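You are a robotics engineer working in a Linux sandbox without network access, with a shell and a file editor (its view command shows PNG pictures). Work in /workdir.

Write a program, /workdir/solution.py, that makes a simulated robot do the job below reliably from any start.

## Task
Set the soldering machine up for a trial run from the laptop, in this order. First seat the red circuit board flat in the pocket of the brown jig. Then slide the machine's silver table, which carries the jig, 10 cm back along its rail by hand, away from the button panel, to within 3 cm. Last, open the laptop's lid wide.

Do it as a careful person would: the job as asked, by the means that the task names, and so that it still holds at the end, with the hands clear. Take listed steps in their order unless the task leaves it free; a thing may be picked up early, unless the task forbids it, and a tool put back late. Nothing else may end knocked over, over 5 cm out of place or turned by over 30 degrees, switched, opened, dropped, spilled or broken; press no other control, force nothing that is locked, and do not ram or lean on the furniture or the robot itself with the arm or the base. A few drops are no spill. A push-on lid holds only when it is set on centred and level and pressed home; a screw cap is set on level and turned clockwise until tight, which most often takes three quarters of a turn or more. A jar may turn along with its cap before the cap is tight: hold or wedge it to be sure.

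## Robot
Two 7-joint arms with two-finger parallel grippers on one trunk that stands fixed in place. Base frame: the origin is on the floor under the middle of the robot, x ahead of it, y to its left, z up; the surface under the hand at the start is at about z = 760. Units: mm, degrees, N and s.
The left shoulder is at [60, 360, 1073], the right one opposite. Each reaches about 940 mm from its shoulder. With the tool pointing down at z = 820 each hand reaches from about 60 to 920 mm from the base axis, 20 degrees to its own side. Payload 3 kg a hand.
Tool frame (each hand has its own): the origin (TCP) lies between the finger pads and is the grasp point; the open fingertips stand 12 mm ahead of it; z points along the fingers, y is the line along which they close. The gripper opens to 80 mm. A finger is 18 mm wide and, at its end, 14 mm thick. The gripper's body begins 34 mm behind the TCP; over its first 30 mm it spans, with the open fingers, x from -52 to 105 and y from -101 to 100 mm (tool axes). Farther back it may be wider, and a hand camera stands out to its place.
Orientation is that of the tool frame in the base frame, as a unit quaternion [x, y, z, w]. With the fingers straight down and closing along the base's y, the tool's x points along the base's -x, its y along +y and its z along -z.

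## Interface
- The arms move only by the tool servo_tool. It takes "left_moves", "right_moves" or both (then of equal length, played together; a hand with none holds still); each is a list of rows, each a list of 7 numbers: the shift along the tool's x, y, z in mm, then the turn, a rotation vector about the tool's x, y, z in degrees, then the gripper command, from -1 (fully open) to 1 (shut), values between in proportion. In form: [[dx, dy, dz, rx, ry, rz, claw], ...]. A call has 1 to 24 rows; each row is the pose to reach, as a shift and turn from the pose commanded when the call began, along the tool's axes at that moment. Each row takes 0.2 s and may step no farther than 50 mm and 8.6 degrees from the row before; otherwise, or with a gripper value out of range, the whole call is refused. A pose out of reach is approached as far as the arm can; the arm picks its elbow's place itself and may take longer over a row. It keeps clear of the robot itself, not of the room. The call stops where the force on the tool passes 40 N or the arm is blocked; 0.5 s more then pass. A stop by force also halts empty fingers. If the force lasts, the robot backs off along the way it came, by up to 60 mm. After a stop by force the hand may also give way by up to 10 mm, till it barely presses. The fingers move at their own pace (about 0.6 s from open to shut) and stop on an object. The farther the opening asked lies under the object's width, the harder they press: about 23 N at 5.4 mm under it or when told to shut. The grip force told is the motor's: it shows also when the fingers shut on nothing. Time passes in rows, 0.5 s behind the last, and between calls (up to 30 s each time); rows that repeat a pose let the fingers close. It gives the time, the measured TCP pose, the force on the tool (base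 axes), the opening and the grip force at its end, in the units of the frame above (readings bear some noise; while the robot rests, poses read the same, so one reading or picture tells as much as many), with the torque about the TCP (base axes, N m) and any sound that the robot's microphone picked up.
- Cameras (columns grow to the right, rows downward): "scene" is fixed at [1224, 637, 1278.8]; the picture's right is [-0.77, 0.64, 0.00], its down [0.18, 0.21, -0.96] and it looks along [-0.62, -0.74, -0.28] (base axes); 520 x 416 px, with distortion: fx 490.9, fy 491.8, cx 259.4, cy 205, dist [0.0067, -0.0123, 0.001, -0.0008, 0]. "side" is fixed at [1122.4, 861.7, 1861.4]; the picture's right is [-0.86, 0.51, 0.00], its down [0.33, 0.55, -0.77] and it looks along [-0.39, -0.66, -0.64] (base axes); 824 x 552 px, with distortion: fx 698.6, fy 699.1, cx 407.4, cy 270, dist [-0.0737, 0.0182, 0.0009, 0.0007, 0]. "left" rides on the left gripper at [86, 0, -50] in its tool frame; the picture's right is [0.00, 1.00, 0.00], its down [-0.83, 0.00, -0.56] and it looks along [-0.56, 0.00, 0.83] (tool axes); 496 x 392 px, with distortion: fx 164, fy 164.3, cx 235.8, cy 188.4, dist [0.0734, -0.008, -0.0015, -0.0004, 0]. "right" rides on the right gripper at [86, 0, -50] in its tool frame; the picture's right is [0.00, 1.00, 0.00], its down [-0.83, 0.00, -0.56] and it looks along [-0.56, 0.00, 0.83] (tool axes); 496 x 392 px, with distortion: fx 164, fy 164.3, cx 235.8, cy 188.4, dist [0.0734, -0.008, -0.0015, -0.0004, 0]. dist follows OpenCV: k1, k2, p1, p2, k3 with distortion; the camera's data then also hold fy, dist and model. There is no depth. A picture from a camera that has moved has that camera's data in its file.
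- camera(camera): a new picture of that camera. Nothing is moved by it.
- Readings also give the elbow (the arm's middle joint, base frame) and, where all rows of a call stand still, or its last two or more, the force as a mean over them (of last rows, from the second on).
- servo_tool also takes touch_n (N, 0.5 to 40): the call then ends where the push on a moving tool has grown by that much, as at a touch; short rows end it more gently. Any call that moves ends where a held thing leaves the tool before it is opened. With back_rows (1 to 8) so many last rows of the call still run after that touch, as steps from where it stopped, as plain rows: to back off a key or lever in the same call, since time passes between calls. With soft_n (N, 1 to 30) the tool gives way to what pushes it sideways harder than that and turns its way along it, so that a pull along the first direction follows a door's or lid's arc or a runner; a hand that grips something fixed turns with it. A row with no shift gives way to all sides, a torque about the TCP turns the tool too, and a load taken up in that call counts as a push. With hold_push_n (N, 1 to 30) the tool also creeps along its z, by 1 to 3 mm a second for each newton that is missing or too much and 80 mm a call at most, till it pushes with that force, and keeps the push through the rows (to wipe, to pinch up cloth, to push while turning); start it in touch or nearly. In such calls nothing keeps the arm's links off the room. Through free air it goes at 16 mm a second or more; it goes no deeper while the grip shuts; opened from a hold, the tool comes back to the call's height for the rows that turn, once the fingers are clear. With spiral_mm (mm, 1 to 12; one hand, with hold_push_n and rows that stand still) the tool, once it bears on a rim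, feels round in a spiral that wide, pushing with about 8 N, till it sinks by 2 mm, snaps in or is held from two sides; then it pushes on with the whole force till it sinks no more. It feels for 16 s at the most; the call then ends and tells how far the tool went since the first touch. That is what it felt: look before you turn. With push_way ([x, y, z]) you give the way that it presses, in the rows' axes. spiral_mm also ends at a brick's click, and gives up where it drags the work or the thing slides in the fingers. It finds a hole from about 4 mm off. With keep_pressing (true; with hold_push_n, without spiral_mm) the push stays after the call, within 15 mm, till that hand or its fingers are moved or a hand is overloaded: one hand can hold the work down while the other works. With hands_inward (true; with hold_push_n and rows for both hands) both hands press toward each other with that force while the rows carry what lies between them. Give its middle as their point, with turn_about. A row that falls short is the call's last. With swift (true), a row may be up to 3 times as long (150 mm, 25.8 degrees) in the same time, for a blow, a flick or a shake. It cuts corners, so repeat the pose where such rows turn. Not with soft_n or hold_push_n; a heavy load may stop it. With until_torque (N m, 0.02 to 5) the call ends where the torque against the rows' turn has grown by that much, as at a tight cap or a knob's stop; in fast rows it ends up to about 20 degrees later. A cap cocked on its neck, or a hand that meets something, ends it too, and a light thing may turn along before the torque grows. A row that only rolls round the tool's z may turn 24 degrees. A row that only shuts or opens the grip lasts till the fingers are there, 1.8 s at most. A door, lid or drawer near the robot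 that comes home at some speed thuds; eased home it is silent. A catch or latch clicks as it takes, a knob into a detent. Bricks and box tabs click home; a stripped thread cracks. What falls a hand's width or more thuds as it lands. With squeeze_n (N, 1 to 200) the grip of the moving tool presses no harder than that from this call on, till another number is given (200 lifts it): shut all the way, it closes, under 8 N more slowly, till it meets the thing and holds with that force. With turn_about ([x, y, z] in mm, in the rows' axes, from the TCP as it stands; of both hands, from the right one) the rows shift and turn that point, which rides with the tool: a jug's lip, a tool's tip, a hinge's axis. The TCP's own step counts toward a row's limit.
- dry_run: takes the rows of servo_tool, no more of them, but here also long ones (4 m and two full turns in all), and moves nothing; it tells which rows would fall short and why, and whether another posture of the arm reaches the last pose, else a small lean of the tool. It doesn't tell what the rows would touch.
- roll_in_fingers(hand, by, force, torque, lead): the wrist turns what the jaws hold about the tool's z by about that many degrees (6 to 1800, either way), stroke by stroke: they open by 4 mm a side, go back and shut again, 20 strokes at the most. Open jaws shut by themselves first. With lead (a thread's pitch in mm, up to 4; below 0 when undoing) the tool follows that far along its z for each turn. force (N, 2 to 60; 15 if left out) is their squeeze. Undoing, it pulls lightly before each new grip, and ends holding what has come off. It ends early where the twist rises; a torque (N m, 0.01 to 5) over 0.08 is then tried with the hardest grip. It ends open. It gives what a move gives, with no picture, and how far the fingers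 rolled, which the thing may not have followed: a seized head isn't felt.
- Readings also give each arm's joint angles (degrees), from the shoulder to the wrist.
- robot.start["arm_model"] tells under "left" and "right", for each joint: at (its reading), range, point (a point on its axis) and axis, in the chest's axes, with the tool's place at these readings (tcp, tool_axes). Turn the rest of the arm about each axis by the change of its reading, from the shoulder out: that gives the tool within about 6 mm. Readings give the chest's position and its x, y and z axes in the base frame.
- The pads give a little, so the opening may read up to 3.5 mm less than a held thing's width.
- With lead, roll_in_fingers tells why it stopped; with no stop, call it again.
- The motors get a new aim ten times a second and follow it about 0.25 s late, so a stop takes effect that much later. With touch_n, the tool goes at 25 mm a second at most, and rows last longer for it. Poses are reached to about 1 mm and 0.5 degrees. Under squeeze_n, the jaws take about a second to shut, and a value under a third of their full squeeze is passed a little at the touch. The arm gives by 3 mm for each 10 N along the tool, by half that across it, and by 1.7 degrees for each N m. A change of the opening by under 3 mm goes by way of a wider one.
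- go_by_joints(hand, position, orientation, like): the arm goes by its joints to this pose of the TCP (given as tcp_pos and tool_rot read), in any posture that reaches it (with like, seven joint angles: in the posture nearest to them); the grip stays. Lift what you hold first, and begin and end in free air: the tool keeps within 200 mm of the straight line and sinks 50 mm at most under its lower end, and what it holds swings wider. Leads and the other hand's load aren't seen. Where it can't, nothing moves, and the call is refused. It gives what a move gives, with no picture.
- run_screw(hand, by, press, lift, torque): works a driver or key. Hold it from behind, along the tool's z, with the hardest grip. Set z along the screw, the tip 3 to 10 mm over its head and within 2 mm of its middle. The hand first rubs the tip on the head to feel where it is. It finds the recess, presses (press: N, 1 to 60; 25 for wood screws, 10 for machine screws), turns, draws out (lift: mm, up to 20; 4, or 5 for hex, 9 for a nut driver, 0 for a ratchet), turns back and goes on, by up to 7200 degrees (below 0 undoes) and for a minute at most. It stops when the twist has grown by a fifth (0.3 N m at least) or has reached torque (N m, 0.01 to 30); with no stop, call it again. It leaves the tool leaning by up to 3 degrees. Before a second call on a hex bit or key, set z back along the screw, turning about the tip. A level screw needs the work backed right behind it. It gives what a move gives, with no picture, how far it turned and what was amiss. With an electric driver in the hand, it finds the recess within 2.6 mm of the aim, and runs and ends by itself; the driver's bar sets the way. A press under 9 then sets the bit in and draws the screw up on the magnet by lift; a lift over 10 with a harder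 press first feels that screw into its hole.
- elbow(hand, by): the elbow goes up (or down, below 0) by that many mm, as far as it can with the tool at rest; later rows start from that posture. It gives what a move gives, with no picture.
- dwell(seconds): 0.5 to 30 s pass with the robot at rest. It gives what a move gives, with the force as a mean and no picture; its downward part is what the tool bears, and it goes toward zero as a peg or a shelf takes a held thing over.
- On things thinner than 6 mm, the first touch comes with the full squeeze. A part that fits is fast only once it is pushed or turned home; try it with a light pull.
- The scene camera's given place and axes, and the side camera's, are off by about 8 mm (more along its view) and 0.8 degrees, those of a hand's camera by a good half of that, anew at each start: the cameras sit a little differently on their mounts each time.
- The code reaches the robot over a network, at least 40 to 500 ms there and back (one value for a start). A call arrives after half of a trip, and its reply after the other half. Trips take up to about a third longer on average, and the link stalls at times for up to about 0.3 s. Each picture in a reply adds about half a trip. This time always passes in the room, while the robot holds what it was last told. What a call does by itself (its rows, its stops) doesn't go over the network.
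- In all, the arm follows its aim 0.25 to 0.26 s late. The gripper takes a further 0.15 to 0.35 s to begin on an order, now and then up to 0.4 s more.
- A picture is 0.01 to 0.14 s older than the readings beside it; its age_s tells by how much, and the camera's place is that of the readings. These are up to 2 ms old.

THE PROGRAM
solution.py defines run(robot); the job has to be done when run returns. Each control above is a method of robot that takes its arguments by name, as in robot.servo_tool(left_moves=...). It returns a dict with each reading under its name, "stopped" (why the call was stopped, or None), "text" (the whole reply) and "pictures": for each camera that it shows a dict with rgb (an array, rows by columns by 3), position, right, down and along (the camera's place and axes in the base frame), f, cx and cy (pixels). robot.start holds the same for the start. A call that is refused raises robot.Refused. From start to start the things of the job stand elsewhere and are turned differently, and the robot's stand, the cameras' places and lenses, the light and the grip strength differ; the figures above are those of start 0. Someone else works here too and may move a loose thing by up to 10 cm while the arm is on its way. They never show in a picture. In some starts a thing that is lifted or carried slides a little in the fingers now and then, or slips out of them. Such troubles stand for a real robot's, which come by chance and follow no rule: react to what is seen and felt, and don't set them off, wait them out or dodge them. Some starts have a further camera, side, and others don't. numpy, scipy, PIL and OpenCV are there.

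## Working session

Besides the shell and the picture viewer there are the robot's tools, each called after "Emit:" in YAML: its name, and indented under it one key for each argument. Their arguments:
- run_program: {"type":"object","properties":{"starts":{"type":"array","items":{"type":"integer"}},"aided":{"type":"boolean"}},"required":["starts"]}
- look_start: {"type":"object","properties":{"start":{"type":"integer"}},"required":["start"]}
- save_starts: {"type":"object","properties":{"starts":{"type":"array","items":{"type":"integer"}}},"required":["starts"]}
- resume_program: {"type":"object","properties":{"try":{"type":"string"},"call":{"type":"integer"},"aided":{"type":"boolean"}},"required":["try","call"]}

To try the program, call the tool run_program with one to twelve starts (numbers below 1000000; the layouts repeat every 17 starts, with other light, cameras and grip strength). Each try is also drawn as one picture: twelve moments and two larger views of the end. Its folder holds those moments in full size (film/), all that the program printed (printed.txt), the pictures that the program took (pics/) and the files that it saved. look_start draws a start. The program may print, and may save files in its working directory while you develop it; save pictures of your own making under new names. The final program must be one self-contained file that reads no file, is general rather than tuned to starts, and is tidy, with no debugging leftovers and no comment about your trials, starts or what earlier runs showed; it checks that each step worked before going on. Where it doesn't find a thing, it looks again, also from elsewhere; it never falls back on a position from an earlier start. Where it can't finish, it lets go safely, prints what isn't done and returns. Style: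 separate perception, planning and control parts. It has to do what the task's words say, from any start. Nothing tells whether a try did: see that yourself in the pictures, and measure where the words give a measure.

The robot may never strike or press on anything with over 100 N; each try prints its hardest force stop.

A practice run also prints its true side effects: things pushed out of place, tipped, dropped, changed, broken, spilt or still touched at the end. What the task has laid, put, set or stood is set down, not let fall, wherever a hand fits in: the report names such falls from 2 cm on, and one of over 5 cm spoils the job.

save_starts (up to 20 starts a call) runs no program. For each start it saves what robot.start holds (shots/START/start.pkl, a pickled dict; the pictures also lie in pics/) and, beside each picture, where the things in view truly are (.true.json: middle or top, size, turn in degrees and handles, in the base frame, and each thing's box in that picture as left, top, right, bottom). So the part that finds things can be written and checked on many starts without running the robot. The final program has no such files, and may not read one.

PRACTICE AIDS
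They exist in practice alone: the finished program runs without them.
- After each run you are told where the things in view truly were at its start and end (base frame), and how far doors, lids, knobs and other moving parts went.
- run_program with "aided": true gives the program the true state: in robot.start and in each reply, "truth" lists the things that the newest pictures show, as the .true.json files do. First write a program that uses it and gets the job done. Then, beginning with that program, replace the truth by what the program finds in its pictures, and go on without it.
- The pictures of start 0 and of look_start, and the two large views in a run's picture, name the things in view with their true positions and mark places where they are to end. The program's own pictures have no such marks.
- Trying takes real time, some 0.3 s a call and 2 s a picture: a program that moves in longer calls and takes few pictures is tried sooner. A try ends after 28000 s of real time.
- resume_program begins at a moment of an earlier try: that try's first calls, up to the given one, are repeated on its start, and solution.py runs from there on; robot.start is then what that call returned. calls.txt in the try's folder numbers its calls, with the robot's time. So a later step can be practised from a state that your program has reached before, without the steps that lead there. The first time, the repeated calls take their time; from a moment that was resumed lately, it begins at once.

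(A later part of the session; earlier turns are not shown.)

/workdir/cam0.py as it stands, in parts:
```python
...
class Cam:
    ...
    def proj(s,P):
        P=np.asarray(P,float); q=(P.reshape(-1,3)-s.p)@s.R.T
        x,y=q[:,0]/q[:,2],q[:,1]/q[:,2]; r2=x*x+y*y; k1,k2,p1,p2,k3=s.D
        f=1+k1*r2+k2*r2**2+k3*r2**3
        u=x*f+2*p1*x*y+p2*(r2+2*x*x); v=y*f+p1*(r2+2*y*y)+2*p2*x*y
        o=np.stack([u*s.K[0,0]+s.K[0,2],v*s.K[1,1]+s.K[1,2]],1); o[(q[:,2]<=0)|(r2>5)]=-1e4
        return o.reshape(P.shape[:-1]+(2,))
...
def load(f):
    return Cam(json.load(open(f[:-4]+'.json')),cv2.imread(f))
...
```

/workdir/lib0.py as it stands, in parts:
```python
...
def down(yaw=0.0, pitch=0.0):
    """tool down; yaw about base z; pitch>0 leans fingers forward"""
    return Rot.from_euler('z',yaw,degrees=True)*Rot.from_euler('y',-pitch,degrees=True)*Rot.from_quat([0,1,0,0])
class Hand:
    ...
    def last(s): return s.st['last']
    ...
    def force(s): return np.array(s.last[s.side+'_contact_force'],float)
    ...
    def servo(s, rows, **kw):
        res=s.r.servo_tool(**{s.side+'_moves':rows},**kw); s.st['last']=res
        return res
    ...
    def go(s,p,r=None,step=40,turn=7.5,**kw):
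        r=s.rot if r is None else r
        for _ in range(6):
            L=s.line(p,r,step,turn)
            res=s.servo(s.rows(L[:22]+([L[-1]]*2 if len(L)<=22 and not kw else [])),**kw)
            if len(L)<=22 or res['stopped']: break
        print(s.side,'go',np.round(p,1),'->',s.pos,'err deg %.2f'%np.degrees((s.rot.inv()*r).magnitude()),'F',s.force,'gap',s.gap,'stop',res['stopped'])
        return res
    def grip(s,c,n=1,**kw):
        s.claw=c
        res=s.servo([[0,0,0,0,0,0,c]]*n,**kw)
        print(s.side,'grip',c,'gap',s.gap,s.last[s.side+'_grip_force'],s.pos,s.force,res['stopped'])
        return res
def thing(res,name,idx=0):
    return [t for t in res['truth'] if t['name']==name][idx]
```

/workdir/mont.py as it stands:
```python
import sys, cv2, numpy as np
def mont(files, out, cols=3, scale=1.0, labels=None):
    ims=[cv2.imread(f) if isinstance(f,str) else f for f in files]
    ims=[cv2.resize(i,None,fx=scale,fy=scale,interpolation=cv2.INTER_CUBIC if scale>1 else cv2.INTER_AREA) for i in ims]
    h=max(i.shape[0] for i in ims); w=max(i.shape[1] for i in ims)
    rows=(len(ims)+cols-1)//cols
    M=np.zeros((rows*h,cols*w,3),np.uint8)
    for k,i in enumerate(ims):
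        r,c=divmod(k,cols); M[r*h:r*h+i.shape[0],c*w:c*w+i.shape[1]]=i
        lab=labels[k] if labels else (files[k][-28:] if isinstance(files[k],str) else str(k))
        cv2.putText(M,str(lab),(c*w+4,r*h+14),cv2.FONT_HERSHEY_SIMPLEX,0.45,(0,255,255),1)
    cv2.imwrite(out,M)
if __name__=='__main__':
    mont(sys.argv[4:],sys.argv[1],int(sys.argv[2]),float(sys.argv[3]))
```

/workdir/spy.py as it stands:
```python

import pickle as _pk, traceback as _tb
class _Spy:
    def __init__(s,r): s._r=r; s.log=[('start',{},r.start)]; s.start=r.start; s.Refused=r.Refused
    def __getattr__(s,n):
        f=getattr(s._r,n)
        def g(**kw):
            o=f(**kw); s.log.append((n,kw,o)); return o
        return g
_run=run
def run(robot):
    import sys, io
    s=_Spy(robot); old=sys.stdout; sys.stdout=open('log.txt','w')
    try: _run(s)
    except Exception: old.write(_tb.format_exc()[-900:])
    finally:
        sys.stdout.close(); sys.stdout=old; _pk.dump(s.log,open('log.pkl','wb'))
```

View /workdir/v/a.png

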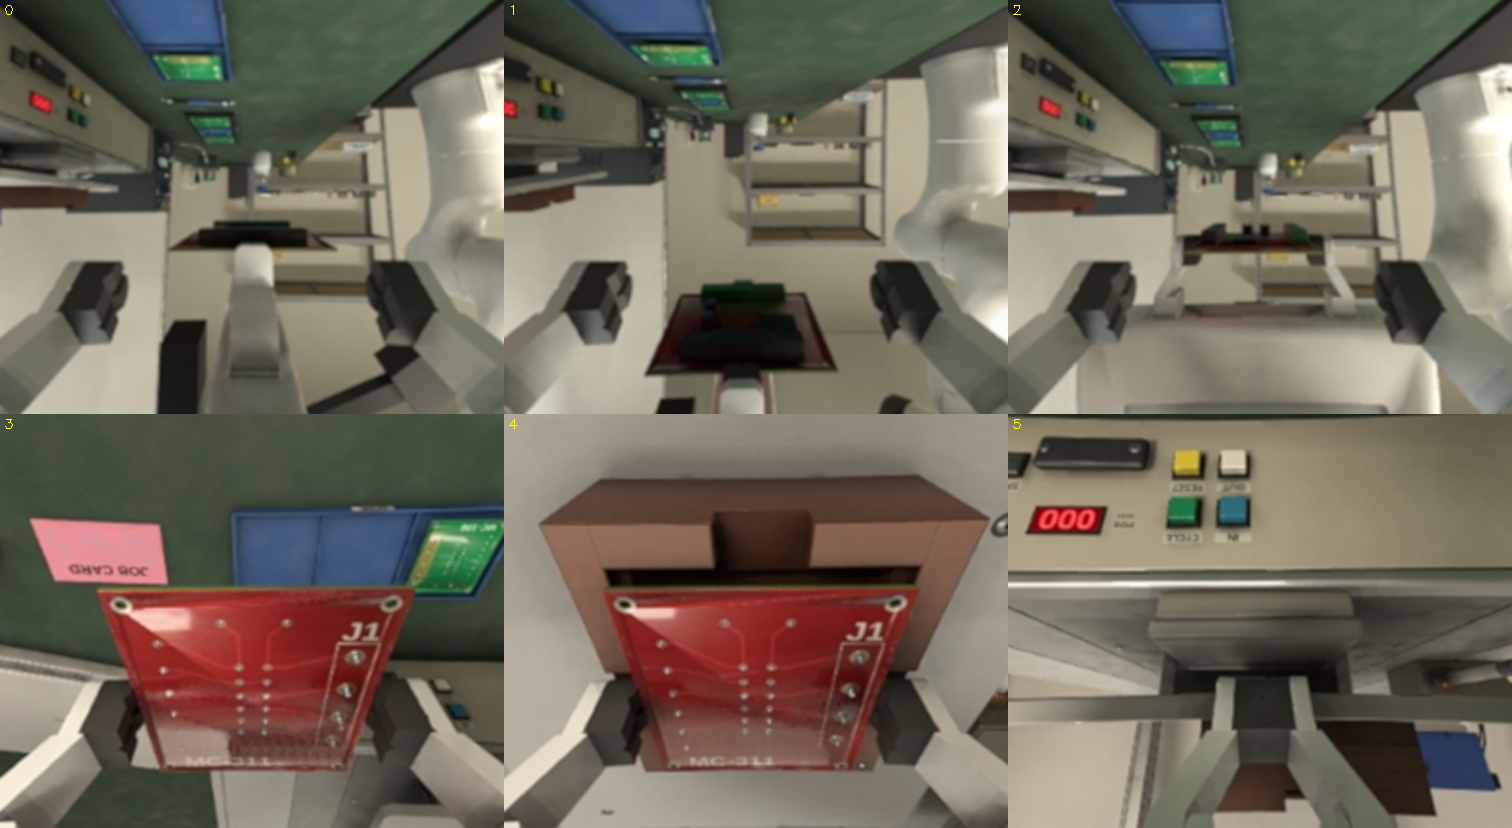

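```bash
cd /workdir; cat > e6.py <<'E'
def run(robot):
    st={'last':robot.start}
    L=Hand(robot,'left',st); R=Hand(robot,'right',st)
    lap=thing(robot.start,'laptop lid')
    zc,roll={537.4:(789,-90),566.2:(791,90)}[robot.start['left_tcp_pos'][0]]
    H=np.array(lap['handles'][0]); z=np.array([0,0,1.])
    f=np.array([.9397,-.342,0]); a=np.array([.342,.9397,0])
    O=H-100*a
    def rot(th): return down(-20,th)*Rot.from_euler('z',roll,degrees=True)
    tip=[0,-40,12] if rot(0).apply([0,1,0])@f>0 else [0,40,12]
    def rep(tag):
        c=R.pos+R.rot.apply(tip)-O
        t=[t for t in R.last['truth'] if t['name'] in('laptop lid',)]
        print('##',tag,'corner f %.1f z %.1f'%(c@f,c[2]+H[2]),'F f %.1f z %.1f'%(R.force@f,R.force[2]),(R.last['stopped'] or '')[:20],[(x.get('now'),x['pivot']) for x in t],R.last['right_joint angles'])
    def corner(ff,zz,r): return O+ff*f+z*(zz-H[2])-r.apply(tip)
    for d,p in (([-100,0,330],0),([0,0,220],0)):
        R.go(H+d,down(-20,p)); robot.camera(camera='right')
    r=rot(15)
    R.go(corner(20,830,r),r); robot.camera(camera='right')
    R.go(corner(20,780,r),r,step=3,touch_n=2); rep('top')
    R.go(corner(-20,810,r),r); R.go(corner(-20,zc,r),r); R.go(corner(-20,zc,r),r); rep('front')
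    R.go(corner(10,zc,r),r,step=2,touch_n=2); rep('edge')
    w=list(map(float,r.inv().apply(f)))
    R.grip(R.claw,6,hold_push_n=9,push_way=w); rep('push')
    R.go(R.pos+32*z,r,step=2,hold_push_n=9,push_way=w); rep('lift'); robot.camera(camera='right')
    R.go(R.pos-15*f,r); rep('back'); robot.camera(camera='right')
    piv=O+203.5*f-z
    def pose(al,th,u=15,dn=0):
        s,c=np.sin(np.radians(al)),np.cos(np.radians(al)); out=-c*f+s*z; nrm=s*f+c*z; r=rot(th)
        T=piv+203.5*out+(-3-dn)*nrm+(u*r.apply([0,0,1]) if th+al<90 else -u*out)
        return T-r.apply(tip),r
    p,r=pose(7,38,15); R.go(p-25*f,r); rep('pre'); R.go(p,r,step=3,touch_n=3); rep('in')
    R.go(p+12*z,r,step=2,touch_n=1.5); rep('feel')
    for a0,a1 in ((9,30),(30,60),(60,90),(90,110),(110,120),(120,128)):
        P=[pose(al,min(66,38+(al-7)*1.0)) for al in np.arange(a0+2,a1+.1,2)]
        rows=R.rows(P+P[-1:]*3)
        d=robot.dry_run(right_moves=rows); print('dry',{k:v for k,v in d.items() if k not in('truth','pictures')})
        R.servo(rows); rep('arc %d'%a1); robot.camera(camera='right')
    R.go(R.pos-60*f+30*z); rep('off'); robot.camera(camera='right')
    R.go(H+[-30,10,230],down(-20,35)); robot.camera(camera='right')
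    R.go(H+[50,-15,270],down(-20,20)); robot.camera(camera='right')
E
cat lib0.py e6.py spy.py > solution.py
```

```text
(no output)
```

Emit:
run_program:
  starts: [1,3]
  aided: true

```text
start 1: the program ran to its end; ended at 33 s after 27 calls; force stops 0; side effects: laptop lid is still touched; picture: runs/007_start1/film.png
truly, at the start (base frame, mm): circuit board middle [371.0, 11.0, 766.0], turned -168.0 degrees; jig pocket top [780.0, 170.0, 960.0], turned -90.0 degrees; sliding table middle [853.0, 150.0, 929.0], slid to -0.0 (shut 0.0, open 380.0); laptop lid middle [802.0, -365.0, 791.0], turned to -0.0 degrees (shut 0.0, open 135.0); board jig middle [780.0, 170.0, 956.0], turned -90.0 degrees; blue in button middle [694.0, 137.0, 844.0], slid to -0.0 (shut 0.0, open 3.0); green cycle button middle [694.0, 112.0, 844.0], slid to -0.0 (shut 0.0, open 3.0); soldering station switch middle [689.0, 513.0, 964.0], turned to -12.0 degrees (shut -12.0, open 12.0); circuit board middle [484.0, 142.0, 769.0], turned -91.0 degrees
truly, at the end (base frame, mm): circuit board middle [371.0, 11.0, 766.0], turned -168.0 degrees; jig pocket top [780.0, 170.0, 960.0], turned -90.0 degrees; sliding table middle [853.0, 150.0, 929.0], slid to -0.0 (shut 0.0, open 380.0); laptop lid middle [812.0, -368.0, 835.0], turned to 24.2 degrees (shut 0.0, open 135.0); enter key middle [789.0, -492.0, 785.0], slid to -0.0 (shut 0.0, open 2.0); laptop middle [804.0, -365.0, 772.0], turned -110.0 degrees; barrel plug middle [809.0, -551.0, 773.0], turned -20.0 degrees; ink pad middle [535.0, -505.0, 766.0], turned -88.0 degrees; rubber stamp middle [515.0, -400.0, 794.0], turned -85.0 degrees; job card middle [530.0, -260.0, 761.0], turned -93.0 degrees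; usb lead middle [730.0, -176.0, 768.0]; usb plug middle [850.0, -197.0, 772.0], turned 160.0 degrees; charger lead middle [583.0, -707.0, 767.0]; red emergency stop middle [681.0, -102.0, 822.0], slid to 0.0 (shut 0.0, open 6.0); board jig middle [780.0, 170.0, 956.0], turned -90.0 degrees; board tester cord middle [591.0, -746.0, 767.0]
truly, parts that move: sliding table slides from 0 (shut) to 380 (open) mm: -0 at the start, -0 to -0 on the way, -0 at the end; laptop lid turns from 0 (shut) to 135 (open) degrees: -0 at the start, -0 to 24.2 on the way, 24.2 at the end; blue in button slides from 0 (shut) to 3 (open) mm: -0 at the start, -0 to -0 on the way, -0 at the end; green cycle button slides from 0 (shut) to 3 (open) mm: -0 at the start, -0 to -0 on the way, -0 at the end; soldering station switch turns from -12 (shut) to 12 (open) degrees: -12 at the start, -12 to -12 on the way, -12 at the end; red emergency stop slides from 0 (shut) to 6 (open) mm: 0 at the start, 0 to 0 on the way, 0 at the end; table power switch turns from -12 (shut) to 12 (open) degrees: 12 at the start, 12 to 12 on the way, 12 at the end; tester lid turns from 0 (shut) to 105 (open) degrees: -0 at the start, -0 to -0 on the way, -0 at the end
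Traceback (most recent call last):
  File "solution.py", line 99, in run
    try: _run(s)
         ~~~~^^^
  File "solution.py", line 82, in run
    R.servo(rows); rep('arc %d'%a1); robot.camera(camera='right')
    ~~~~~~~^^^^^^
  File "solution.py", line 23, in servo
    res=s.r.servo_tool(**{s.side+'_moves':rows},**kw); s.st['last']=res
  File "solution.py", line 93, in g
    o=f(**kw); s.log.append((n,kw,o)); return o
Refused: row 1 steps farther than a row can; nothing moved

start 3: the program ran to its end; ended at 64 s after 43 calls; force stops 0; side effects: none; picture: runs/007_start3/film.png
truly, at the start (base frame, mm): circuit board middle [385.0, 29.0, 766.0], turned -140.0 degrees; jig pocket top [780.0, 320.0, 960.0], turned -90.0 degrees; sliding table middle [854.0, 300.0, 929.0], slid to -0.0 (shut 0.0, open 380.0); laptop lid middle [802.0, -215.0, 791.0], turned to -0.0 degrees (shut 0.0, open 135.0); board jig middle [780.0, 320.0, 956.0], turned -90.0 degrees; blue in button middle [695.0, 287.0, 844.0], slid to -0.0 (shut 0.0, open 3.0); green cycle button middle [695.0, 262.0, 844.0], slid to -0.0 (shut 0.0, open 3.0); white out button middle [695.0, 287.0, 812.0], slid to -0.0 (shut 0.0, open 3.0); yellow reset button middle [695.0, 261.0, 812.0], slid to -0.0 (shut 0.0, open 3.0); circuit board middle [535.0, 341.0, 769.0], turned -91.0 degrees; blue board tray middle [535.0, 249.0, 766.0], turned -90.0 degrees; pen middle [550.0, 420.0, 765.0], turned -8.0 degrees; soldering station switch middle [689.0, 663.0, 964.0], turned to -12.0 degrees (shut -12.0, open 12.0); table power switch middle [695.0, 77.0, 816.0], turned to 12.0 degrees (shut -12.0, open 12.0); red emergency stop middle [681.0, 48.0, 822.0], slid to 0.0 (shut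 0.0, open 6.0)
truly, at the end (base frame, mm): circuit board middle [385.0, 29.0, 766.0], turned -140.0 degrees; jig pocket top [780.0, 320.0, 960.0], turned -90.0 degrees; sliding table middle [854.0, 300.0, 929.0], slid to -0.0 (shut 0.0, open 380.0); laptop lid middle [964.0, -274.0, 871.0], turned to 128.8 degrees (shut 0.0, open 135.0); laptop middle [804.0, -215.0, 772.0], turned -110.0 degrees; board jig middle [780.0, 320.0, 956.0], turned -90.0 degrees; enter key middle [789.0, -342.0, 785.0], slid to -0.0 (shut 0.0, open 2.0); usb plug middle [850.0, -48.0, 772.0], turned 160.0 degrees; usb lead middle [730.0, -26.0, 768.0]; red emergency stop middle [681.0, 48.0, 822.0], slid to 0.0 (shut 0.0, open 6.0); blue in button middle [695.0, 287.0, 844.0], slid to -0.0 (shut 0.0, open 3.0); green cycle button middle [695.0, 262.0, 844.0], slid to -0.0 (shut 0.0, open 3.0); barrel plug middle [809.0, -401.0, 773.0], turned -20.0 degrees; table power switch middle [695.0, 77.0, 816.0], turned to 12.0 degrees (shut -12.0, open 12.0); rubber stamp middle [515.0, -250.0, 794.0], turned -85.0 degrees; job card middle [530.0, -110.0, 761.0], turned -93.0 degrees
truly, parts that move: sliding table slides from 0 (shut) to 380 (open) mm: -0 at the start, -0 to -0 on the way, -0 at the end; laptop lid turns from 0 (shut) to 135 (open) degrees: -0 at the start, -0 to 128.8 on the way, 128.8 at the end; blue in button slides from 0 (shut) to 3 (open) mm: -0 at the start, -0 to -0 on the way, -0 at the end; green cycle button slides from 0 (shut) to 3 (open) mm: -0 at the start, -0 to -0 on the way, -0 at the end; white out button slides from 0 (shut) to 3 (open) mm: -0 at the start, -0 to -0 on the way, -0 at the end; yellow reset button slides from 0 (shut) to 3 (open) mm: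 -0 at the start, -0 to -0 on the way, -0 at the end; soldering station switch turns from -12 (shut) to 12 (open) degrees: -12 at the start, -12 to -12 on the way, -12 at the end; table power switch turns from -12 (shut) to 12 (open) degrees: 12 at the start, 12 to 12 on the way, 12 at the end
```

```bash
cd /workdir; for d in $(ls -d runs/* | tail -2); do grep '##' $d/log.txt;  grep '^dry' $d/log.txt | tail -2 | cut -c1-700; done;  ls $d/pics/*.png | xargs -n1 basename | tr '\n' ' '
```

```text
## top corner f 20.3 z 799.7 F f 0.1 z 1.4 stopped in row 12 (r [(-0.0, [901.0, -401.0, 790.0])] [-17.1, 37.8, 9.4, 108.5, -24.4, 21.1, -58.3]
## front corner f -19.4 z 788.5 F f -0.5 z 0.1  [(-0.0, [901.0, -401.0, 790.0])] [-15.7, 34.5, 7.7, 116.9, -26.3, 15.6, -55.0]
## edge corner f -0.8 z 788.9 F f -0.5 z -0.4 stopped in row 11 (r [(-0.0, [901.0, -401.0, 790.0])] [-16.0, 36.6, 8.2, 112.7, -25.7, 18.1, -56.3]
## push corner f -0.6 z 788.9 F f -9.0 z 1.3  [(-0.0, [901.0, -401.0, 790.0])] [-16.4, 36.8, 8.6, 112.2, -25.4, 19.0, -56.8]
## lift corner f 1.2 z 818.6 F f -8.8 z -2.1  [(8.4, [901.0, -401.0, 790.0])] [-17.9, 33.1, 10.4, 113.6, -24.2, 20.2, -58.5]
## back corner f -11.0 z 819.7 F f 0.5 z -0.9  [(8.4, [901.0, -401.0, 790.0])] [-17.3, 31.3, 9.7, 116.6, -24.7, 18.7, -56.8]
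## pre corner f -14.4 z 801.8 F f 0.4 z -1.1  [(8.4, [901.0, -401.0, 790.0])] [29.6, 41.4, -42.3, 126.4, -35.6, -20.6, -28.1]
## in corner f 11.6 z 799.0 F f -0.3 z 0.1  [(8.4, [901.0, -401.0, 790.0])] [23.6, 42.3, -37.6, 120.9, -37.8, -17.8, -28.0]
## feel corner f 9.1 z 807.1 F f 0.2 z -1.0 stopped in row 6 (ri [(8.6, [901.0, -401.0, 790.0])] [23.9, 40.8, -37.8, 121.8, -38.1, -17.3, -28.2]
## arc 30 corner f 28.7 z 860.0 F f -1.3 z -3.2  [(23.7, [901.0, -401.0, 790.0])] [36.4, 43.9, -45.3, 128.3, -3.8, -32.2, -51.4]
## arc 60 corner f 29.3 z 861.5 F f -2.2 z -2.3  [(24.2, [901.0, -401.0, 790.0])] [34.8, 42.9, -42.6, 128.4, 0.0, -32.6, -56.0]
dry {'stopped': None, 'text': 'right hand would fall short: row 1, 2, 3, 4, 5, 6, 7, 8, 9, 10, 11, 12, 13 (row 1: joint 6 at its end (1 is at the shoulder); short by 29.0 mm and 8.0 degrees; another posture of the arm reaches the last pose)', 'right hand would fall short': 'row 1, 2, 3, 4, 5, 6, 7, 8, 9, 10, 11, 12, 13 (row 1: joint 6 at its end (1 is at the shoulder); short by 29.0 mm and 8.0 degrees; another posture of the arm reaches the last pose)'}
dry {'stopped': None, 'text': 'every row is in reach', 'every row is in reach': ''}
## top corner f 19.7 z 799.9 F f 0.2 z 0.2 stopped in row 13 (r [(-0.0, [901.0, -251.0, 790.0])] [32.2, 40.9, -25.8, 108.5, 22.5, 22.2, 104.0]
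## front corner f -19.9 z 790.6 F f -0.3 z 0.8  [(-0.0, [901.0, -251.0, 790.0])] [36.4, 38.2, -26.7, 116.2, 24.5, 17.8, 104.0]
## edge corner f -0.9 z 790.4 F f -0.6 z 1.0 stopped in row 12 (r [(-0.0, [901.0, -251.0, 790.0])] [34.1, 39.9, -26.0, 112.6, 24.4, 19.4, 102.7]
## push corner f -0.5 z 790.4 F f -10.0 z -0.1  [(-0.0, [901.0, -251.0, 790.0])] [34.2, 40.3, -26.3, 111.8, 24.0, 20.8, 102.9]
## lift corner f 1.6 z 820.5 F f -5.8 z -1.4  [(8.0, [901.0, -251.0, 790.0])] [36.0, 36.9, -28.7, 113.0, 22.7, 22.6, 104.0]
## back corner f -10.4 z 822.3 F f 0.9 z -0.2  [(8.1, [901.0, -251.0, 790.0])] [38.1, 35.4, -29.7, 115.8, 22.4, 20.9, 105.3]
## pre corner f -14.5 z 800.3 F f 0.3 z -0.4  [(8.1, [901.0, -251.0, 790.0])] [47.1, 41.3, -30.7, 124.8, 38.5, -11.5, 98.0]
## in corner f 10.9 z 799.5 F f -0.1 z 1.2  [(8.1, [901.0, -251.0, 790.0])] [46.0, 44.1, -32.0, 120.3, 38.4, -8.9, 98.1]
## feel corner f 9.3 z 805.9 F f -1.5 z -1.5 stopped in row 5 (ri [(8.3, [901.0, -251.0, 790.0])] [46.6, 43.2, -32.5, 120.7, 38.3, -8.4, 97.6]
## arc 30 corner f 37.7 z 878.6 F f -2.8 z -1.6  [(29.1, [901.0, -251.0, 790.0])] [51.6, 44.3, -35.9, 122.1, 45.7, -29.2, 94.1]
## arc 60 corner f 105.8 z 952.1 F f -0.5 z -1.0  [(59.9, [901.0, -251.0, 790.0])] [53.8, 47.2, -47.5, 114.7, 37.1, -24.1, 101.8]
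## arc 90 corner f 200.6 z 979.7 F f -0.1 z 0.7  [(90.2, [901.0, -251.0, 790.0])] [42.3, 54.6, -46.1, 93.4, 39.9, -13.0, 96.6]
## arc 110 corner f 264.1 z 965.3 F f -0.3 z -0.6  [(110.2, [901.0, -251.0, 790.0])] [34.4, 66.4, -48.7, 74.6, 39.8, -4.7, 100.9]
## arc 120 corner f 297.0 z 956.6 F f -0.2 z -0.5  [(120.8, [901.0, -251.0, 790.0])] [29.8, 75.0, -53.5, 60.9, 45.1, 2.4, 101.8]
## arc 128 corner f 315.8 z 941.0 F f -0.2 z 0.1  [(128.8, [901.0, -251.0, 790.0])] [25.2, 81.3, -56.9, 51.0, 43.8, 5.2, 108.0]
## off corner f 257.1 z 969.4 F f -0.1 z -0.4  [(128.8, [901.0, -251.0, 790.0])] [36.2, 66.0, -49.3, 75.8, 47.3, -4.9, 94.7]
dry {'stopped': None, 'text': 'every row is in reach', 'every row is in reach': ''}
dry {'stopped': None, 'text': 'every row is in reach', 'every row is in reach': ''}
000_left.png 000_right.png 000_scene.png 000_side.png 002_right.png 004_right.png 007_right.png 018_right.png 020_right.png 028_right.png 031_right.png 035_right.png 039_right.png 042_right.png 046_right.png 048_right.png 051_right.png 053_right.png 
```

```bash
cd /workdir; python3 mont.py v/a.png 3 1 runs/007_start3/pics/{002,004,020,035,051,053}_right.png
```

```text
(no output)
```

View /workdir/v/a.png

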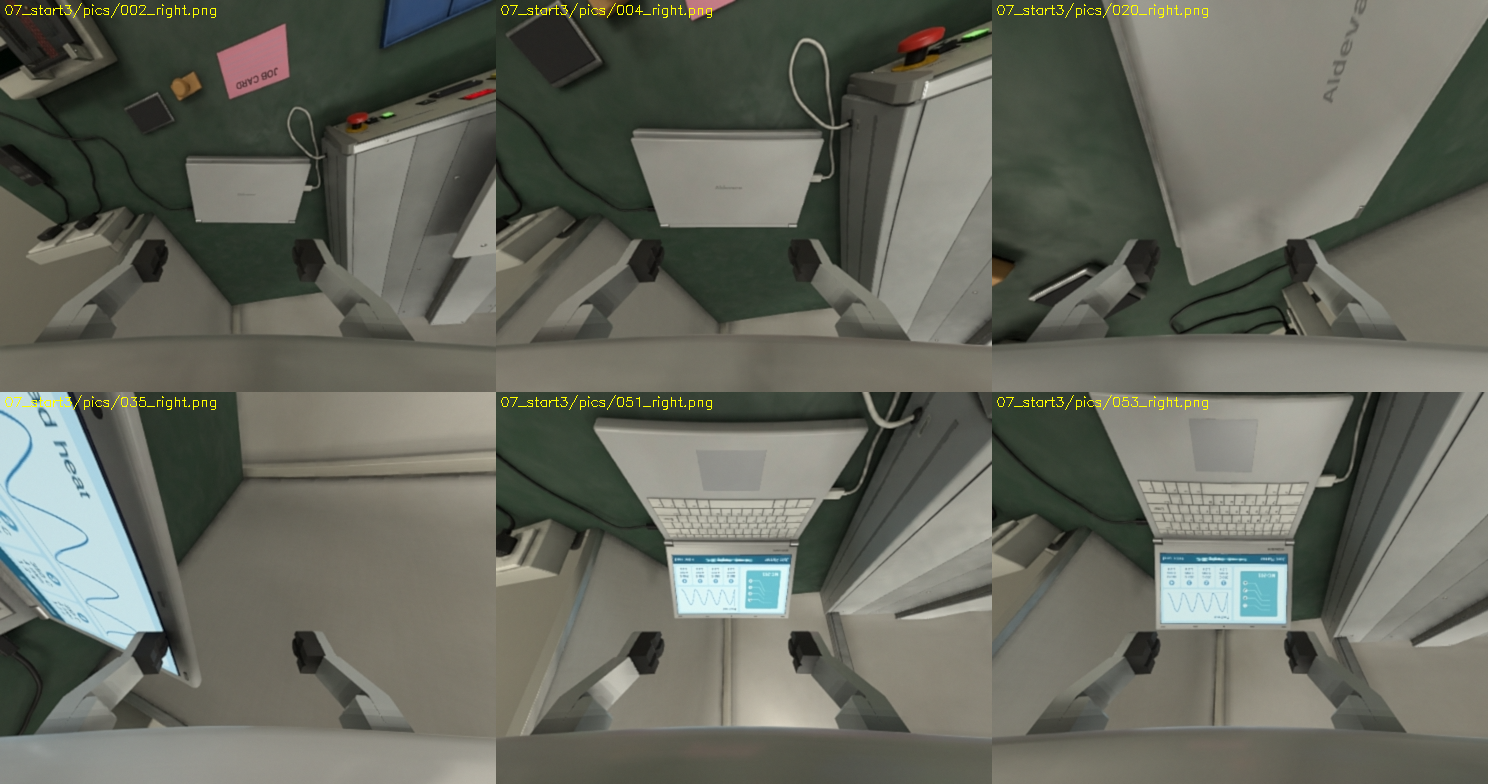

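```bash
cd /workdir; python3 - <<'E'
import pickle, json, numpy as np, cv2
from cam0 import Cam
def wb(rgb):
    p=rgb[:340].reshape(-1,3).astype(float)+1; g=np.ones(3)
    for tol in (.3,.15,.08):
        q=p*g; m=(q.min(1)>70)&(q.max(1)<250)&((q.max(1)-q.min(1))<tol*q.max(1))
        c=np.median(q[m]/q[m].mean(1,keepdims=True),0); g/=c
    return g
for i in range(17):
    s=pickle.load(open(f'shots/{i}/start.pkl','rb')); T=json.load(open(f'shots/{i}/pics/000_left.true.json'))['things']
    J=np.array([t for t in T if t['name']=='jig pocket'][0]['top']); Lp=np.array([t for t in T if t['name']=='laptop lid'][0]['centre'])
    out=[]
    for cam,pts in (('left',[J+[-51,25,12],J+[0,0,-2],J+[0,-90,-20]]),('right',[Lp+[0,50,4],Lp+[-160,-40,-30]])):
        p=s['pictures'][cam]; c=Cam(p); g=wb(p['rgb']); im=cv2.blur(p['rgb'],(2,2))*g
        out.append(str(np.round(g,2)))
        for P in pts:
            u,v=np.round(c.proj(P)).astype(int); out.append(str(im[v,u].astype(int)))
    print(i,' '.join(out))
E
```

```text
0 [0.94 0.99 1.09] [146 116 107] [90 66 58] [171 172 175] [0.94 0.97 1.1 ] [165 166 175] [60 73 66]
1 [1.   0.99 1.04] [164 137 130] [103  78  72] [183 182 187] [0.96 1.   1.08] [191 193 199] [67 84 75]
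2 [1.   0.99 1.03] [120  93  87] [95 71 67] [169 170 175] [0.96 0.99 1.05] [152 153 159] [55 66 61]
3 [0.98 0.99 1.05] [113  88  81] [93 69 63] [171 172 173] [0.95 0.97 1.09] [148 149 156] [54 64 58]
4 [0.95 0.99 1.12] [184 149 142] [135 102  93] [237 240 248] [0.92 0.98 1.13] [152 154 160] [54 65 58]
5 [0.98 1.   1.03] [152 123 114] [90 66 59] [163 164 165] [0.98 1.   1.04] [164 165 171] [57 70 64]
6 [1.   0.98 1.04] [78 59 54] [95 71 66] [176 174 180] [0.97 0.98 1.07] [170 170 177] [61 74 67]
7 [1.04 0.99 0.99] [164 134 128] [107  83  76] [193 193 199] [1.01 0.99 1.02] [191 192 198] [67 81 76]
8 [0.99 0.99 1.03] [157 129 120] [102  79  74] [176 177 179] [1.01 1.   1.03] [188 188 192] [68 80 73]
9 [1.03 1.   1.01] [186 150 143] [115  87  81] [216 217 222] [1.02 0.99 1.01] [159 159 165] [57 70 63]
10 [0.97 0.99 1.07] [167 137 130] [103  78  74] [182 184 188] [0.95 1.   1.1 ] [167 167 171] [62 74 64]
11 [1.04 0.99 0.98] [156 128 119] [101  78  74] [172 173 177] [1.05 0.98 0.98] [185 185 191] [64 80 73]
12 [0.93 1.   1.12] [100  75  67] [100  76  70] [184 183 188] [0.97 0.98 1.07] [147 147 153] [56 65 61]
13 [1.05 0.99 1.02] [191 155 147] [111  84  78] [213 213 220] [0.96 0.97 1.06] [170 172 179] [60 74 68]
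14 [0.99 1.   1.05] [165 137 130] [111  84  79] [188 186 190] [0.98 0.99 1.06] [182 181 189] [66 78 71]
15 [0.99 0.98 1.09] [226 186 176] [136 101  93] [241 242 248] [0.95 0.97 1.13] [195 195 205] [70 85 77]
16 [0.96 1.01 1.09] [137 109 102] [109  79  73] [204 208 215] [0.95 1.   1.09] [177 178 185] [65 79 72]
```

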